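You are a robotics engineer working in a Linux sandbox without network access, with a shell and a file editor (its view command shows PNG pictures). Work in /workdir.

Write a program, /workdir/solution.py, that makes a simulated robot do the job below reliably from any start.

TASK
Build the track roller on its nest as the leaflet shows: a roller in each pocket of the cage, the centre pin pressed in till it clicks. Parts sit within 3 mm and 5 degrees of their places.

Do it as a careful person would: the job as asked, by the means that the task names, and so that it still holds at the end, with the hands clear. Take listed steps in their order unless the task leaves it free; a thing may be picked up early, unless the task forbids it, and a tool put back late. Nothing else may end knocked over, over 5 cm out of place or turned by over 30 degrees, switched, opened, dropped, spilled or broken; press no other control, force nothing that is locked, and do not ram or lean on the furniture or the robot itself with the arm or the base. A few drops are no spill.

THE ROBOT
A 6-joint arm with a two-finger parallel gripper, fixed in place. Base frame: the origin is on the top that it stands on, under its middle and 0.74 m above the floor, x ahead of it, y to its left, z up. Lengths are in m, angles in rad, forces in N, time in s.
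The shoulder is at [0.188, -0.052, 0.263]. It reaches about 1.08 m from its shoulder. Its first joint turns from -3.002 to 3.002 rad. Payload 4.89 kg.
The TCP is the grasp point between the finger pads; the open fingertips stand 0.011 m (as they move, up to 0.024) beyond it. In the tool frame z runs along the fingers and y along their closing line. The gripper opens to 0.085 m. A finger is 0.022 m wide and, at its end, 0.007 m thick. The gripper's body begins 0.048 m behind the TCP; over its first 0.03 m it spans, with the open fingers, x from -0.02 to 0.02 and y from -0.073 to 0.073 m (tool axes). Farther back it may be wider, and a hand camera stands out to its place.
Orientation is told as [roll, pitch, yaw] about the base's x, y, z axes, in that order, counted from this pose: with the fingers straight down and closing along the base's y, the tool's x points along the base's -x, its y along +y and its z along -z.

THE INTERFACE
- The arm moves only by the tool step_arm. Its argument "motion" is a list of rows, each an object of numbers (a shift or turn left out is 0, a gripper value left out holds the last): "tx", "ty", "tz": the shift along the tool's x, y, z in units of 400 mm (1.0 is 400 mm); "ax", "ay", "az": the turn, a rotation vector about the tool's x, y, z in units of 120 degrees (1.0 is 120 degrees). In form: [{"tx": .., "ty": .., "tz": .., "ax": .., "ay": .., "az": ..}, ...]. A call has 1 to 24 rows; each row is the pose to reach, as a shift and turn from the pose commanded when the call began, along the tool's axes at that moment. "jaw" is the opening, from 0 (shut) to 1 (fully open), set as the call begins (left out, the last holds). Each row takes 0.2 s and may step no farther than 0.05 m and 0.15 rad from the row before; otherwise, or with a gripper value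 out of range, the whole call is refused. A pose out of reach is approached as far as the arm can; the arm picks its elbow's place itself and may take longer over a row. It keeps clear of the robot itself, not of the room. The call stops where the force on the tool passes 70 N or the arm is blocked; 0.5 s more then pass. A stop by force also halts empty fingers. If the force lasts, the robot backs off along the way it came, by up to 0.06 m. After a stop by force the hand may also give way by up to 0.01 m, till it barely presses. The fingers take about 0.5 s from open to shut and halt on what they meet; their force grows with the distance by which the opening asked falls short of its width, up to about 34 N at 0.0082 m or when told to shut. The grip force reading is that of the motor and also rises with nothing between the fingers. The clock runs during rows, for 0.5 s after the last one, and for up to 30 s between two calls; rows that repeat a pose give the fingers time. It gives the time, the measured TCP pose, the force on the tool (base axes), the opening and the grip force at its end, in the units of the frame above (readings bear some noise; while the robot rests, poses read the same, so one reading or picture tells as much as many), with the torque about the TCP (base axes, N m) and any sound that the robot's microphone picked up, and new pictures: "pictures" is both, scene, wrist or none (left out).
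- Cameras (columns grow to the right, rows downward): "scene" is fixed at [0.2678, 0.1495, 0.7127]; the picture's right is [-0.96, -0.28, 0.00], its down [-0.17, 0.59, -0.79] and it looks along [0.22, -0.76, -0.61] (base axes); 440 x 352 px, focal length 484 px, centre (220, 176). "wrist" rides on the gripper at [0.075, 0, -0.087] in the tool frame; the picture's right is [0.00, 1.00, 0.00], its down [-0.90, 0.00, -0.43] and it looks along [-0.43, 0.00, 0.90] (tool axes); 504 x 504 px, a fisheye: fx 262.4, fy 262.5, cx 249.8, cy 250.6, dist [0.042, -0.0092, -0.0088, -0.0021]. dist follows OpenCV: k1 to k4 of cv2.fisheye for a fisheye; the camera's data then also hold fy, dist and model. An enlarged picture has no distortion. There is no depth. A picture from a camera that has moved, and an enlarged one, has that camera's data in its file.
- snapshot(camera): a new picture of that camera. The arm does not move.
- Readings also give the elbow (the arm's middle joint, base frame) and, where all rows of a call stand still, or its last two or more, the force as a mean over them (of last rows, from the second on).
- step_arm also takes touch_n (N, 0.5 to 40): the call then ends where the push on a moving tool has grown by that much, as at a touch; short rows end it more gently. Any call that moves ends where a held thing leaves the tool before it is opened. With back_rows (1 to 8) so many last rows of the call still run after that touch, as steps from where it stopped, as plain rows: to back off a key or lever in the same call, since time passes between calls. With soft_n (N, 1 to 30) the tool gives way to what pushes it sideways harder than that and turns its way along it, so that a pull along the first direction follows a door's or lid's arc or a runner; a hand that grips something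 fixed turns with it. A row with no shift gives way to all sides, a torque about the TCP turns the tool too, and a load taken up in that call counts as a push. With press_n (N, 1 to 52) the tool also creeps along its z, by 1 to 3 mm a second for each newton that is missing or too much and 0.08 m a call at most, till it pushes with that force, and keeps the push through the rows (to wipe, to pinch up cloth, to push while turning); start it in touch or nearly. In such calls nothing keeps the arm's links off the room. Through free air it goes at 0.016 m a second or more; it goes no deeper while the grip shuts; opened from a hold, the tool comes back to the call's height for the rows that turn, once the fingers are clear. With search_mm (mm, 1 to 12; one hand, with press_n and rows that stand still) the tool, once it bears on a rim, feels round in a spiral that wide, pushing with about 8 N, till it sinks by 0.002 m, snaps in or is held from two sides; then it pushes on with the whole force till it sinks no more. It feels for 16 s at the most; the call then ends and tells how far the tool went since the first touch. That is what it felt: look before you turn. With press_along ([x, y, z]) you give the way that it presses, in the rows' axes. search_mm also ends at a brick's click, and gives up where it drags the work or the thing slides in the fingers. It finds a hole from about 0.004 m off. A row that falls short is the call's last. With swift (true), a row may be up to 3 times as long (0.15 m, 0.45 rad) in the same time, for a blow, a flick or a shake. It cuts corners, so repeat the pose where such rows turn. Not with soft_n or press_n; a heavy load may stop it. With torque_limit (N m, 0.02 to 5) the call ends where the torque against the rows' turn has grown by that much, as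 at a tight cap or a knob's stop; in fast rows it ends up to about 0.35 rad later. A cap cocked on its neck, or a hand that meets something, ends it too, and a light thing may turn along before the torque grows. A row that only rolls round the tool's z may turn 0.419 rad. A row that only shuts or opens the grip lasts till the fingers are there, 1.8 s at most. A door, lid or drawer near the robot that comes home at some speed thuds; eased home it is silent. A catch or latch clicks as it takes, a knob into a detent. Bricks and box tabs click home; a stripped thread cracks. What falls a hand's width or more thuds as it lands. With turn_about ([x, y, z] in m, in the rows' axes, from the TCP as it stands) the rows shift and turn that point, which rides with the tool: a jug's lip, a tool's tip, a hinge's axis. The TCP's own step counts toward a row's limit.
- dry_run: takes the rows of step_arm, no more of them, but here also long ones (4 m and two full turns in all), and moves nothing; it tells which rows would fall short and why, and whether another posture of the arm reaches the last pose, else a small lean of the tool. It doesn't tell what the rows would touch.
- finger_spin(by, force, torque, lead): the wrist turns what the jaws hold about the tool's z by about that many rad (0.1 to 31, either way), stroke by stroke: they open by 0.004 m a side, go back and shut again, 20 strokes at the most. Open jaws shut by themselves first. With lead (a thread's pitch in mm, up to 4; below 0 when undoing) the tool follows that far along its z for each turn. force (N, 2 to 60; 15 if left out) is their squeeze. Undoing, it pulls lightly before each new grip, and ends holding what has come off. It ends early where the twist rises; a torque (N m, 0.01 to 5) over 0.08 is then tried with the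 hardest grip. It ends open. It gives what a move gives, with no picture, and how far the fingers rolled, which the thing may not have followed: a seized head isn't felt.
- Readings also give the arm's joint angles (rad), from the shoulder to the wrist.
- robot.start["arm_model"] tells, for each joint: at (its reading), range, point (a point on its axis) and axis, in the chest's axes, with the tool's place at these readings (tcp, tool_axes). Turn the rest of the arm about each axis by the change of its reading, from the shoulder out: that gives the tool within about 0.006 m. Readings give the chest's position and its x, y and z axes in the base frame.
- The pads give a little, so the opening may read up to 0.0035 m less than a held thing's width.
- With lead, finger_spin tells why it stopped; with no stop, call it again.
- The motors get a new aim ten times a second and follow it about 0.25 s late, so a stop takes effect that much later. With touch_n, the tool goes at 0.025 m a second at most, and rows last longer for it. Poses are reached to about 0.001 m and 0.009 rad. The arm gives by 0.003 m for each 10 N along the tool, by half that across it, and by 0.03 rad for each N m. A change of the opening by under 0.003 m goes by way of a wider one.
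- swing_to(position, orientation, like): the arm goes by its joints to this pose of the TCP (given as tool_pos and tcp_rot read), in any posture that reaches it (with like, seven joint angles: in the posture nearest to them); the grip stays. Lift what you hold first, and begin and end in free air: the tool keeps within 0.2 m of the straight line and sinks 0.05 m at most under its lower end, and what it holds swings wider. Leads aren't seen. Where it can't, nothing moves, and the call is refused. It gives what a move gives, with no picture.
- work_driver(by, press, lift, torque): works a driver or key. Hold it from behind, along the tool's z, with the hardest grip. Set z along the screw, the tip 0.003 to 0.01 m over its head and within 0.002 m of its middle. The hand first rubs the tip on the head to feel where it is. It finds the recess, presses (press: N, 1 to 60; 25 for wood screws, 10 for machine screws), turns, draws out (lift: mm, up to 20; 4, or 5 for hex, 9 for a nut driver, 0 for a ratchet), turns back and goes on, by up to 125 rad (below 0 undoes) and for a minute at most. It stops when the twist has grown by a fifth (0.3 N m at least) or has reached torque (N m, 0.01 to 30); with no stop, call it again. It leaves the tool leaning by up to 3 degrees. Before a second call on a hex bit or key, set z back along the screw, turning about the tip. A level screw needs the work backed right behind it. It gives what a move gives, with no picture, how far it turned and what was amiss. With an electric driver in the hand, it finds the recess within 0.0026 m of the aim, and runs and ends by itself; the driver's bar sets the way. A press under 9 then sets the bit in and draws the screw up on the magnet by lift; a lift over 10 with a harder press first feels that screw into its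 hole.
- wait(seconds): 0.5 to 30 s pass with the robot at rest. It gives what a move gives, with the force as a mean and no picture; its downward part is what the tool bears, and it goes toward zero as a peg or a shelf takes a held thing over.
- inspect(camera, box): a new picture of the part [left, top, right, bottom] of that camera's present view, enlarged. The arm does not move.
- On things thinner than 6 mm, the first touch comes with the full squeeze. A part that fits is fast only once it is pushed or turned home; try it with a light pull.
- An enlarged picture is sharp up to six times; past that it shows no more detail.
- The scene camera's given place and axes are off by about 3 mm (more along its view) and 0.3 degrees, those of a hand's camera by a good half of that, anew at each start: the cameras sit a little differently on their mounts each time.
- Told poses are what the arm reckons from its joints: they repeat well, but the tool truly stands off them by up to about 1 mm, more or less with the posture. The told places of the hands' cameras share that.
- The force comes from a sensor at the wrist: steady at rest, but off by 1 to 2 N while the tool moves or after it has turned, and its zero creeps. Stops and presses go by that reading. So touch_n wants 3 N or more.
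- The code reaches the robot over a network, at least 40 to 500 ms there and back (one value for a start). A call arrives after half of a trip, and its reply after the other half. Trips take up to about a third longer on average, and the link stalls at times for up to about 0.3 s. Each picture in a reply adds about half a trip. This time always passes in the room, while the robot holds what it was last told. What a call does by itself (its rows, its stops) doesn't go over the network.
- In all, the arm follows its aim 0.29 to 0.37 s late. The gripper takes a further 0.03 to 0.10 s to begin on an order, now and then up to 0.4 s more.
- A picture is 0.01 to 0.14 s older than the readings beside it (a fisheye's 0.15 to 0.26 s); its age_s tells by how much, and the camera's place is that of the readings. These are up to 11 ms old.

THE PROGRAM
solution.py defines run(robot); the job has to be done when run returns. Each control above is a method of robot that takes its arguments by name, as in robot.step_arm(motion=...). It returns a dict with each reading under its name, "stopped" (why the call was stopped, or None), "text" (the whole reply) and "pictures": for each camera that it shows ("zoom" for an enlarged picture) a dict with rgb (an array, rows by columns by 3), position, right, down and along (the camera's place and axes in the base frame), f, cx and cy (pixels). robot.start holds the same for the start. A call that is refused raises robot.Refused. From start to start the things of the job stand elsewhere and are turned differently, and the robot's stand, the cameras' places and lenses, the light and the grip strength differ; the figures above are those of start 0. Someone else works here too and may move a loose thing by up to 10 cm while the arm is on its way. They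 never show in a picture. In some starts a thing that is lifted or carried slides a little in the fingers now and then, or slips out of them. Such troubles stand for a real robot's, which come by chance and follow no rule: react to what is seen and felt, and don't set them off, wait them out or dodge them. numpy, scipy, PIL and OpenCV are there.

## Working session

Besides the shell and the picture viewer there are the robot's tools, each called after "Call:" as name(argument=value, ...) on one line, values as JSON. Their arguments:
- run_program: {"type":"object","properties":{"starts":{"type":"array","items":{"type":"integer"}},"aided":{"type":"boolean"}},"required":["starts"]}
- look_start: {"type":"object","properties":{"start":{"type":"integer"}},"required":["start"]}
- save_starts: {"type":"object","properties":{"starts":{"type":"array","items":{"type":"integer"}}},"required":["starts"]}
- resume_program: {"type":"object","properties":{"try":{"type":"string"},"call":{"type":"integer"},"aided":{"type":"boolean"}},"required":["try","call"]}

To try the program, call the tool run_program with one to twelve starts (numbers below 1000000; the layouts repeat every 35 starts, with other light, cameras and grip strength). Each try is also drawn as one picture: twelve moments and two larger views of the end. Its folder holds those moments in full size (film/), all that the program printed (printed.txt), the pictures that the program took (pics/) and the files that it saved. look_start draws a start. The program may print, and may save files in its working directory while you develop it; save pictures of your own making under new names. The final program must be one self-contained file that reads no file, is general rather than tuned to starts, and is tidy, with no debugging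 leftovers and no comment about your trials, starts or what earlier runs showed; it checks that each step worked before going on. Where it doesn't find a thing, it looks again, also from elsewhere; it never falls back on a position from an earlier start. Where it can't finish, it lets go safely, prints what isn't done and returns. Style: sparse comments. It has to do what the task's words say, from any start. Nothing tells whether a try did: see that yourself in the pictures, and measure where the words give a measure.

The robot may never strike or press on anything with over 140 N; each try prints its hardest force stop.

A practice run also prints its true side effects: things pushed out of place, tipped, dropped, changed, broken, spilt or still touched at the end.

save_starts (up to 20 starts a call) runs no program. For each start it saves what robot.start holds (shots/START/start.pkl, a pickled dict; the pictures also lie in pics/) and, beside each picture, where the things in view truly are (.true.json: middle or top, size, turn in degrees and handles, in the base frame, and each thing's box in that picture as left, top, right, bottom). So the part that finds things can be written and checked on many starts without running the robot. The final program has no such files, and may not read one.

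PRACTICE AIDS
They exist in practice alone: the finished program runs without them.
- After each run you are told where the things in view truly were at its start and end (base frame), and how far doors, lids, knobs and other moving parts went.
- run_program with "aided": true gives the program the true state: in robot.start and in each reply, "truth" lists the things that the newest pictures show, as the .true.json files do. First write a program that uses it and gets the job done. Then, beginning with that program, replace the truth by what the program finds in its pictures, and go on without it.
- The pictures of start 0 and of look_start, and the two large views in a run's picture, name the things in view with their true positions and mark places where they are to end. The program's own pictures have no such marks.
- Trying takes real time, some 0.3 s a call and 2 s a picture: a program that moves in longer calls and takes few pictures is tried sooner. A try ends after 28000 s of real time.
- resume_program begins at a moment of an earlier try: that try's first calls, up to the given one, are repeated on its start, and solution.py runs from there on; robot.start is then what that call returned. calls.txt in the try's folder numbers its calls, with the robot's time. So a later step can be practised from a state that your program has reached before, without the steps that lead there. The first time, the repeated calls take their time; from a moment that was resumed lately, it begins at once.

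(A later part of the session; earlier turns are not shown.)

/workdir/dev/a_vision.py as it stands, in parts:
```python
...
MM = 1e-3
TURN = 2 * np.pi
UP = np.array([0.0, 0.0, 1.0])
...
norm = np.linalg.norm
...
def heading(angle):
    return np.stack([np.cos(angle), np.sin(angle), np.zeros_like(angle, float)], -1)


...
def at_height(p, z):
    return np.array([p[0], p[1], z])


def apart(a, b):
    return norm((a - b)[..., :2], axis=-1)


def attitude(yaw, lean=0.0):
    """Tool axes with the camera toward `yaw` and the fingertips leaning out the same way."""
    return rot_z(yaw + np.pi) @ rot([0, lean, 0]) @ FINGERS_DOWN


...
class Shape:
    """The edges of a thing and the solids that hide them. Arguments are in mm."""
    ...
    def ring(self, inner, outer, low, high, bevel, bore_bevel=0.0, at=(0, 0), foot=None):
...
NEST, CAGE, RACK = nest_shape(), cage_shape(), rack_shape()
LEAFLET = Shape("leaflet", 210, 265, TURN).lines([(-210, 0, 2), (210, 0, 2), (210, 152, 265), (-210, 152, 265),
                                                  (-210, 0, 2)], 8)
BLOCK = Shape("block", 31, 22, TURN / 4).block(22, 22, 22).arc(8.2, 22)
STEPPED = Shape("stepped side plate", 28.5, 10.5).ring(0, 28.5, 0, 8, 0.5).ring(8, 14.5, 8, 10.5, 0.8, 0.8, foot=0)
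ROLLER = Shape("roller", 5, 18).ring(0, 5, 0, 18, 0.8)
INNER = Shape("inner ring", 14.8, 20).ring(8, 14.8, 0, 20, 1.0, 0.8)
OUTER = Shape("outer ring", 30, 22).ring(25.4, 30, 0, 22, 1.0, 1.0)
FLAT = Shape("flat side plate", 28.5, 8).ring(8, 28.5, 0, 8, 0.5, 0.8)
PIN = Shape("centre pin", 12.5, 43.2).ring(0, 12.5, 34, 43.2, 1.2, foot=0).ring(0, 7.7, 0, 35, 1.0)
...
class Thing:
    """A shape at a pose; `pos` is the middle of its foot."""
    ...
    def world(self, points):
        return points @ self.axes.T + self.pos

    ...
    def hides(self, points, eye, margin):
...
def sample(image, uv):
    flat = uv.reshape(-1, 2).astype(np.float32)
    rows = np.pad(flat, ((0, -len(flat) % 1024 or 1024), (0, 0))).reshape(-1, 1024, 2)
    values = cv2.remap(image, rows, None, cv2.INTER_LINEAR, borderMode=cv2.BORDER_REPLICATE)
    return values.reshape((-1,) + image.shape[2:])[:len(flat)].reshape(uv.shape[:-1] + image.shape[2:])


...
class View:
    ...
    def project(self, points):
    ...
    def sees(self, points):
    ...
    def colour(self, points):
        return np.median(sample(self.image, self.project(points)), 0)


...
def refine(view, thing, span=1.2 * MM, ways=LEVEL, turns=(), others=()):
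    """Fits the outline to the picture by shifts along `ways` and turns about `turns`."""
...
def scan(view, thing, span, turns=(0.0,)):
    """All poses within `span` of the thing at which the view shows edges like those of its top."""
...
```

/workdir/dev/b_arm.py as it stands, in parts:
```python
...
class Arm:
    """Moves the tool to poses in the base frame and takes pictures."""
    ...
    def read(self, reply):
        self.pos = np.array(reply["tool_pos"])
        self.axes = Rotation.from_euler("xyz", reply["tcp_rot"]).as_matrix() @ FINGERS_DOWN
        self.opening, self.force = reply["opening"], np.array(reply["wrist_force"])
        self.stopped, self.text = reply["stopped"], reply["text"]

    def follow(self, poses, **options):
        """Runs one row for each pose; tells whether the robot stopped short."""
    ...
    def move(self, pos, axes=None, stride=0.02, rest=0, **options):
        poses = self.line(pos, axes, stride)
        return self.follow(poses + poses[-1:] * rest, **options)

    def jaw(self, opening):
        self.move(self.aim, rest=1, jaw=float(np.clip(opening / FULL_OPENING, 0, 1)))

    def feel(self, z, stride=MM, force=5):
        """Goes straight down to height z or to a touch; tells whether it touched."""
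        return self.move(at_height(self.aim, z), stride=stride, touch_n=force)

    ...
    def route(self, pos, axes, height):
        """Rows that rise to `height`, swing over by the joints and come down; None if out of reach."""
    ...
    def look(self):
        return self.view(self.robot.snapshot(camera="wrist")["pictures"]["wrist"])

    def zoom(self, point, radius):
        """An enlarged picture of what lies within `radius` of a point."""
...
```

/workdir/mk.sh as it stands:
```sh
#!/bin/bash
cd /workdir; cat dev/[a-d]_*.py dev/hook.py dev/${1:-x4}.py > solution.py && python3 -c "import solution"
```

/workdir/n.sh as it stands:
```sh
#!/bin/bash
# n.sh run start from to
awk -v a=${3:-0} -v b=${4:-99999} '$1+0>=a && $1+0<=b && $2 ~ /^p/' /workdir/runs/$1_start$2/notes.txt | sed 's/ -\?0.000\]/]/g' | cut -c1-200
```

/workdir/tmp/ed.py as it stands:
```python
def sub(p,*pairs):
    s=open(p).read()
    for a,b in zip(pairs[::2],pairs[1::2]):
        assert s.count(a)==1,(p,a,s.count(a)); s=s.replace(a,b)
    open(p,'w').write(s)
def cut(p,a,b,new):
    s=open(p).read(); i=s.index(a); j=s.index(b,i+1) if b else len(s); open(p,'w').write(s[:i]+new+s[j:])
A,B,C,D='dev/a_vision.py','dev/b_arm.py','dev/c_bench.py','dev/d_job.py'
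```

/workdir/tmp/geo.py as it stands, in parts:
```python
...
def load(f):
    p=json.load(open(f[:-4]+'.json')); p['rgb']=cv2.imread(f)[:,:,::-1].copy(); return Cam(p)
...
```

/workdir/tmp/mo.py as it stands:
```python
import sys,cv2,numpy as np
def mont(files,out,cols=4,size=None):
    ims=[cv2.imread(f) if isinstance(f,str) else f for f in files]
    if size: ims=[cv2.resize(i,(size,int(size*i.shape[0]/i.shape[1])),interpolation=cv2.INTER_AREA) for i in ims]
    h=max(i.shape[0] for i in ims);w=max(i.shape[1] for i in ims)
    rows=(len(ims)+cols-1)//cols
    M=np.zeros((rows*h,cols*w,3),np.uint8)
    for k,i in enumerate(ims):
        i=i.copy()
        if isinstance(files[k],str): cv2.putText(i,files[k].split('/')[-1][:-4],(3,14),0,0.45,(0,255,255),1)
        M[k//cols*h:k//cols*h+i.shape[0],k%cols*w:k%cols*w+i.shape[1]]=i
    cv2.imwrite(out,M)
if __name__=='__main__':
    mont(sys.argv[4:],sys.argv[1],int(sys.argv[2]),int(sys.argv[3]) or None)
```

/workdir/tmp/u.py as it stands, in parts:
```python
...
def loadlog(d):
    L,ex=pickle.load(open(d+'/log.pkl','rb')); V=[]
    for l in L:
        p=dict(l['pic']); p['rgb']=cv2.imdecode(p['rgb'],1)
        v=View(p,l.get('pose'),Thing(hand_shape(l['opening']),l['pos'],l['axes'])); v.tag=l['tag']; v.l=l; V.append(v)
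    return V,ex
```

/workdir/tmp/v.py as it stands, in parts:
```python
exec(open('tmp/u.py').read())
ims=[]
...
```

View /workdir/tmp/a.png

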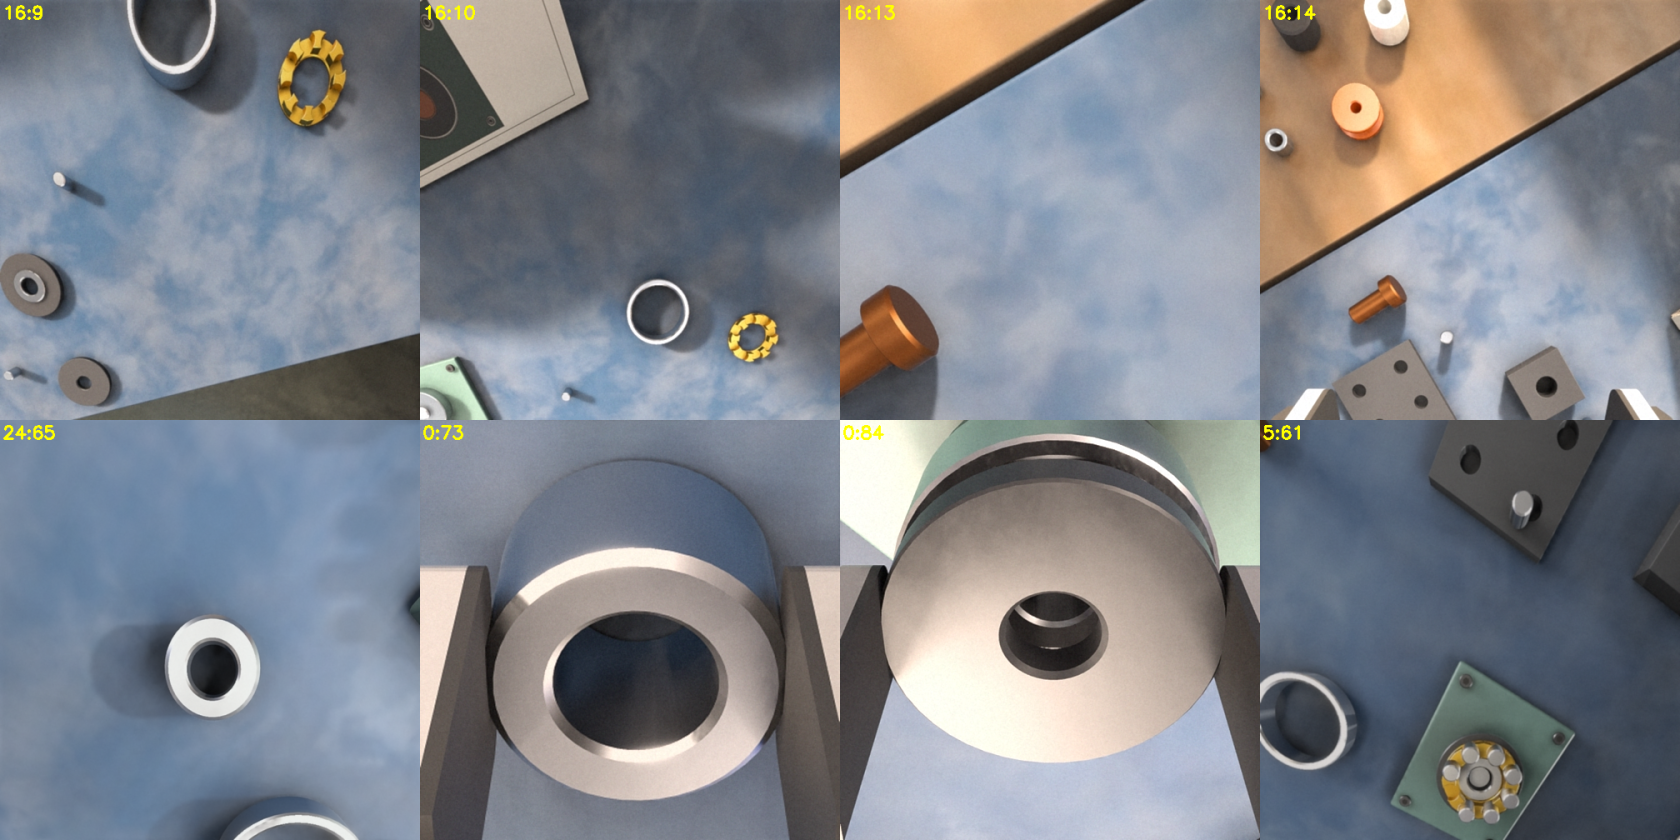

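```bash
cd /workdir && ./n.sh 010 0 795 880; cat > tmp/t9.py <<'EOF'
exec(open('tmp/u.py').read())
# radial edge profiles of the top plane in vertical views, and of the wall in oblique ones
import collections
prof=collections.defaultdict(list); ims=[]
for d in sorted(glob.glob('runs/010_start*')):
    V,ex=loadlog(d); nest=Thing(NEST,*ex['nest'])
    for i,v in enumerate(V):
        if not v.tag.startswith('view_from_above/look_around/find') or v.pos[2]>.2: continue
        c=v.pos+v.axes@np.r_[(np.array([252,252])-v.centre)/v.focal,1]; c=v.pos+(c-v.pos)*v.pos[2]/(v.pos[2]-c[2])
        for sh in (STEPPED,ROLLER,INNER,OUTER,FLAT,PIN):
            for g in scan(v,Thing(sh,at_height(c,nest.pos[2])),.025)[:1]:
                t=refine(v,g,1.5*MM)
                if t.quality<.5: continue
                r=np.arange(3,33,.05); a=np.arange(90)*TURN/90
                P=t.pos+(sh.height-(2.5*MM if sh is STEPPED else 0)*(r>16))[:,None,None]*UP+r[:,None,None]*MM*heading(a)
                I=sample(cv2.GaussianBlur(v.image,(0,0),.5),v.project(P)); g=norm(I[4:]-I[:-4],axis=2); g=(g/(g+6)).mean(1); r=r[2:-2]
                pk=[k for k in range(3,len(g)-3) if g[k]==g[k-3:k+4].max() and g[k]>.42]
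                if len(prof[sh.name])<5: prof[sh.name].append((d[-2:],i,round(float(t.quality),2),[(round(r[k],2),round(float(g[k]),2)) for k in pk]))
for k,v in prof.items():
    print(k)
    for x in v: print('  ',str(x).replace('np.float64',''))
EOF
python3 tmp/t9.py; python3 -c "
import json
for t in json.load(open('/workdir/shots/24/pics/000_scene.true.json'))['things']: print(t['name'],t.get('size'),t.get('foot_top_z'))" | sort -u
```

```text
795 p92 MISHAP stuck
804 p92 put down True [-0.780 0.463 0.065]
817 p93 at grasp [0.251 -0.582 -0.375]
818 p94 took centre pin 0.0248 [0.000 -0.663 0.220] 0.5993 [-0.338 0.014 60.601]
822 p95 grip [-0.148 -0.001] [0.008 -0.000] 0.6202
829 p95 settle 2 [-0.109 0.109] [0.482 -0.383]
838 p95 insert True [-0.930 -0.314 -10.483] [-2.200 -0.300 3.900]
842 p95 settle 1 [-0.067 0.208] [0.240 -0.277]
851 p95 insert True [-0.291 -0.388 -10.680] [-0.800 0.500 5.200]
858 p95 settle 2 [0.033 0.208] [-0.017 -0.281]
866 p95 insert True [-0.191 -0.288 -10.780] [-0.700 -0.200 5.100]
869 p95 MISHAP stuck
874 p95 put down True [-0.898 0.473 15.480]
880 p96 not there centre pin [0.384 -0.740]
roller
   ('t0', 13, 0.91, [((4.25), 0.86), ((5.0), 0.84)])
   ('t0', 15, 0.91, [((4.25), 0.86), ((5.0), 0.84)])
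   ('t0', 17, 0.88, [((4.25), 0.84), ((5.0), 0.81)])
   ('t0', 24, 0.52, [((3.7), 0.48), ((4.55), 0.5), ((5.2), 0.61)])
   ('t0', 29, 0.86, [((4.25), 0.84), ((5.0), 0.79)])
stepped side plate
   ('t0', 19, 0.75, [((7.9), 0.89), ((8.7), 0.8), ((13.85), 0.85), ((14.5), 0.56), ((27.95), 0.84), ((28.55), 0.67)])
   ('t0', 82, 0.58, [((5.95), 0.42), ((7.85), 0.65), ((8.85), 0.83), ((28.0), 0.83)])
   ('t0', 85, 0.57, [((7.8), 0.72), ((8.8), 0.77), ((27.95), 0.75), ((28.45), 0.69)])
   ('24', 13, 0.5, [((7.75), 0.67), ((8.85), 0.63), ((28.05), 0.68), ((28.55), 0.58)])
   ('24', 15, 0.71, [((7.85), 0.92), ((8.8), 0.77), ((13.8), 0.79), ((14.1), 0.79), ((14.55), 0.71), ((28.0), 0.67), ((28.55), 0.67)])
flat side plate
   ('t0', 19, 0.83, [((8.0), 0.89), ((8.85), 0.8), ((14.05), 0.85), ((14.75), 0.56), ((27.95), 0.84), ((28.5), 0.67)])
   ('t0', 82, 0.81, [((8.0), 0.63), ((9.0), 0.83), ((28.0), 0.82)])
   ('t0', 85, 0.8, [((7.9), 0.72), ((8.95), 0.77), ((27.95), 0.75), ((28.45), 0.69)])
   ('24', 13, 0.72, [((7.9), 0.67), ((9.0), 0.62), ((28.05), 0.68), ((28.55), 0.58)])
   ('24', 15, 0.78, [((8.0), 0.91), ((8.95), 0.77), ((14.05), 0.79), ((14.35), 0.79), ((28.0), 0.67), ((28.55), 0.67)])
centre pin
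   ('t0', 24, 0.57, [((10.85), 0.84), ((11.15), 0.84), ((18.35), 0.78)])
   ('t0', 72, 0.75, [((5.85), 0.83), ((6.6), 0.95), ((7.3), 0.71), ((11.35), 0.8), ((12.25), 0.79)])
   ('t0', 90, 0.95, [((11.3), 0.87), ((12.4), 0.85)])
   ('t0', 93, 0.97, [((11.3), 0.88), ((12.4), 0.85)])
   ('24', 20, 0.64, [((11.3), 0.84), ((12.35), 0.58), ((18.45), 0.76)])
inner ring
   ('t0', 72, 0.8, [((7.0), 0.8), ((7.9), 0.94), ((8.75), 0.69), ((13.65), 0.78), ((14.7), 0.77)])
   ('24', 65, 0.83, [((7.0), 0.71), ((7.9), 0.9), ((8.8), 0.77), ((13.6), 0.85), ((14.7), 0.79)])
   ('24', 67, 0.82, [((7.0), 0.7), ((7.9), 0.91), ((8.8), 0.75), ((13.6), 0.84), ((14.7), 0.78)])
   ('24', 69, 0.81, [((7.0), 0.64), ((7.9), 0.9), ((8.8), 0.74), ((13.6), 0.83), ((14.7), 0.77)])
   ('24', 71, 0.82, [((7.0), 0.71), ((7.9), 0.9), ((8.8), 0.73), ((13.6), 0.83), ((14.7), 0.76)])
outer ring
   ('t0', 77, 0.65, [((22.05), 0.54), ((25.15), 0.92), ((26.6), 0.75), ((29.35), 0.84)])
bearing roller [0.01, 0.01, 0.018] [0.0, 0.018]
belt pulley [0.036, 0.036, 0.014] [0.0, 0.014]
centre pin [0.025, 0.025, 0.043] [0.0, 0.043]
flat side plate [0.057, 0.057, 0.008] [0.0, 0.008]
inner ring [0.03, 0.03, 0.02] [0.0, 0.02]
outer ring [0.06, 0.06, 0.022] [0.0, 0.022]
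roller cage [0.049, 0.049, 0.01] [0.0, 0.01]
spacer sleeve [0.017, 0.017, 0.012] [0.0, 0.012]
stepped side plate [0.057, 0.057, 0.01] [0.0, 0.011]
```

```bash
cd /workdir && python3 - <<'EOF'
exec(open('tmp/ed.py').read())
cut(A,'STEPPED = Shape','PARTS =','''STEPPED = Shape("stepped side plate", 28.5, 10.5).ring(0, 28.5, 0, 8, 0.5).ring(7.9, 14.5, 8, 10.5, 0.7, 0.85, foot=0)
ROLLER = Shape("roller", 5, 18).ring(0, 5, 0, 18, 0.75)
INNER = Shape("inner ring", 14.8, 20).ring(7.95, 14.8, 0, 20, 1.2, 0.85)
OUTER = Shape("outer ring", 30, 22).ring(25.4, 30, 0, 22, 0.65, 1.2)
FLAT = Shape("flat side plate", 28.5, 8).ring(8, 28.5, 0, 8, 0.5, 1.0)
PIN = Shape("centre pin", 12.5, 43.2).ring(0, 12.5, 34, 43.2, 1.2, foot=0).ring(0, 7.7, 0, 35, 1.0)
''')
EOF
cat > tmp/t9.py <<'EOF'
exec(open('tmp/u.py').read())
for d in sorted(glob.glob('runs/010_start*'))+sorted(glob.glob('runs/008_start[23][05]')):
    V,ex=loadlog(d); nest=Thing(NEST,*ex['nest']); leaf=Thing(LEAFLET,*ex['leaflet'])
    around = nest.pos + 0.06 * heading(np.arange(60) * TURN / 60)
    ref=V[2].colour(around[~nest.hides(around, V[2].pos, 2 * MM)]); R={}
    rng=np.random.default_rng(0)
    for name,f in dict(bench=lambda:nest.world(rng.uniform([-.33,-.22,0],[.35,.1,0])),wood=lambda:nest.world(rng.uniform([-.45,-.2,0],[-.38,.1,0])),floor=lambda:nest.world(rng.uniform([-.3,-.33,0],[.3,-.27,0])),leaf=lambda:leaf.world(np.array([rng.uniform(-.19,.19),0,0])+rng.uniform(.03,.2)*np.array([0,.5,.866]))).items():
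        o=[]
        for v in V[7:]:
            if v.pos[2]<.15: continue
            for _ in range(60):
                p=f()
                if name=='bench' and (apart(p,nest.pos)<.09 or apart(p,nest.world(np.array([-.18,-.03,0])))<.13): continue
                P=p+.011*heading(np.arange(12)*TURN/12)
                uv=v.project(P)
                if (uv>0).all() and (uv<504).all() and v.sees(P).all():
                    t=np.log(v.colour(P)+12)-np.log(ref+12); o.append(t[2]-t[0])
        R[name]=np.percentile(o,[1,10,90,99]).round(2).tolist() if o else None
    print(d[-7:],ref,R)
EOF
python3 tmp/t9.py
```

```text
_start0 [113.9521 126.6133 142.959 ] {'bench': [-0.37, -0.11, -0.0, 0.05], 'wood': [-0.87, -0.79, -0.62, -0.49], 'floor': [-0.4, -0.39, -0.35, -0.34], 'leaf': [-0.55, -0.42, -0.31, -0.28]}
start16 [139.     160.2344 184.4375] {'bench': [-0.39, -0.16, 0.02, 0.11], 'wood': [-1.05, -0.96, -0.75, -0.71], 'floor': [-0.46, -0.38, -0.33, -0.33], 'leaf': [-0.53, -0.41, -0.3, -0.27]}
start24 [116.4062 125.1582 147.    ] {'bench': [-0.25, -0.02, 0.11, 0.15], 'wood': [-0.74, -0.73, -0.57, -0.48], 'floor': [-0.3, -0.29, -0.24, -0.23], 'leaf': [-0.33, -0.32, -0.19, -0.16]}
_start5 [68.9121 77.3438 92.3438] {'bench': [-0.26, -0.01, 0.12, 0.18], 'wood': [-1.42, -0.82, -0.69, -0.67], 'floor': [-0.36, -0.36, -0.26, -0.2], 'leaf': [-0.4, -0.37, -0.24, -0.23]}
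start25 [77.9756 77.5283 82.4692] {'bench': [-0.25, 0.01, 0.15, 0.26], 'wood': [-1.43, -0.86, -0.61, -0.54], 'floor': [-0.28, -0.25, -0.12, -0.01], 'leaf': [-0.4, -0.29, -0.17, -0.13]}
start30 [115.9854 133.1348 149.7715] {'bench': [-0.25, -0.06, 0.1, 0.24], 'wood': [-1.1, -0.82, -0.71, -0.65], 'floor': [-0.37, -0.35, -0.27, -0.17], 'leaf': [-0.56, -0.36, -0.23, -0.23]}
```

```bash
cd /workdir && grep -n ' 7[67][0-9]\.' runs/010_start0/calls.txt; cat > dev/x5.py <<'EOF'
def run(robot):
    arm = Arm(robot); z0 = arm.pos[2]
    seat_top = 0.024 + 0.0385 + 0.0092 - 0.0003
    arm.jaw(0.034); arm.move(arm.aim + 0.02 * UP, stride=0.006); arm.jaw(0)
    print(arm.feel(seat_top + 0.0243), arm.pos[2] - 0.0243 - seat_top)
    for force in (12, 20, 28, 36, 44, 52):
        arm.move(arm.aim, rest=7, press_n=force); arm.aim = arm.pos
        print(force, arm.pos, round(arm.pos[2] - 0.0243 - seat_top, 4), arm.force, arm.opening, [l for l in arm.text.splitlines()[12:]])
        if 'click' in arm.text: break
    arm.move(arm.aim + 0.05 * UP); arm.look()
    lf = Thing(LEAFLET, *LEAF)
    for x, s in ((50, .225), (150, .225), (-150, .14)):
        p = lf.world(np.array([x * MM, 0.5 * s, 0.866 * s]))
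        arm.follow(arm.route(lf.world(np.array([x * MM, -0.05, 0.17])), attitude(lf.yaw + np.pi / 2, 0.75), 0.2)); arm.move(arm.aim)
        arm.zoom(p, 0.045)
EOF
python3 - <<'EOF'
import pickle
L,ex=pickle.load(open('/workdir/runs/010_start0/log.pkl','rb'))
open('/workdir/dev/x5.py','a').write('LEAF=(np.array(%s),np.array(%s))\n'%(ex['leaflet'][0].tolist(),ex['leaflet'][1].tolist()))
EOF
./mk.sh x5
```

```text
361:361 762.0 s step_arm
362:362 767.9 s step_arm
363:363 770.6 s step_arm
364:364 772.8 s step_arm
365:365 775.2 s step_arm
366:366 777.5 s step_arm
```

Call:
resume_program(try="runs/010_start0", call=363, aided=true)

```text
start 0: the program ran to its end; ended at 820 s after 23 calls; force stops 0; side effects: none; picture: runs/011_start0/film.png
truly, at the start (base frame, m): stepped side plate middle [0.403, -0.756, 0.005], turned -64.0 degrees; roller cage middle [0.335, -0.403, 0.005], turned 64.0 degrees; inner ring middle [0.646, -0.594, 0.01], turned 57.0 degrees; outer ring middle [0.468, -0.56, 0.011], turned 67.0 degrees; flat side plate middle [0.242, -0.465, 0.004], turned -33.0 degrees; bearing roller middle [0.404, -0.581, 0.009], turned -65.0 degrees; bearing roller middle [0.556, -0.687, 0.009], turned 177.0 degrees; bearing roller middle [0.552, -0.597, 0.009], turned -97.0 degrees; bearing roller middle [0.375, -0.694, 0.009], turned 166.0 degrees; bearing roller middle [0.307, -0.569, 0.009], turned -20.0 degrees; centre pin middle [0.332, -0.664, 0.022], turned 113.0 degrees; leaflet middle [0.208, -0.801, 0.133], turned 136.0 degrees
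truly, at the end (base frame, m): stepped side plate middle [0.465, -0.666, 0.029], turned 26.0 degrees; outer ring middle [0.466, -0.667, 0.043], turned 108.0 degrees; leaflet middle [0.208, -0.801, 0.133], turned 136.0 degrees; belt pulley middle [0.745, -0.981, 0.007], turned 135.0 degrees; spacer sleeve middle [0.798, -0.943, 0.006], turned 135.0 degrees; nylon roller middle [0.74, -1.054, 0.01], turned 135.0 degrees
True 0.012399999999999994
12 [ 0.4665 -0.6657  0.1079] 0.0122 [-1.2  2.3 11.3] 0.0 ['chest axes: [[1.0, 0.0, 0.0002], [0.0, 1.0, -0.0003], [-0.0002, 0.0003, 1.0]]']
20 [ 0.466  -0.6658  0.0965] 0.0008 [-3.7  5.9 19.1] 0.0 ['chest axes: [[1.0, 0.0, 0.0003], [0.0, 1.0, -0.0004], [-0.0003, 0.0004, 1.0]]', 'heard: snap']
28 [ 0.4659 -0.6658  0.0965] 0.0008 [-4.7  9.  29.1] 0.0 ['chest axes: [[1.0, 0.0, 0.0005], [0.0, 1.0, -0.0006], [-0.0005, 0.0006, 1.0]]']
36 [ 0.4658 -0.6658  0.0964] 0.0007 [-4.2  8.4 34.9] 0.0 ['chest axes: [[1.0, 0.0, 0.0005], [0.0, 1.0, -0.0008], [-0.0005, 0.0008, 1.0]]']
44 [ 0.4658 -0.6658  0.0964] 0.0007 [-5.3 10.3 42.3] 0.0 ['chest axes: [[1.0, 0.0, 0.0007], [0.0, 1.0, -0.0009], [-0.0007, 0.0009, 1.0]]']
52 [ 0.4658 -0.6659  0.0964] 0.0007 [-6.8 13.4 52.6] 0.0 ['chest axes: [[1.0, 0.0, 0.0008], [0.0, 1.0, -0.0012], [-0.0008, 0.0012, 1.0]]']
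```

```bash
cd /workdir && python3 tmp/mo.py tmp/a.png 4 0 $(ls runs/011_start0/pics/*.png | tail -4)
```

```text
(no output)
```

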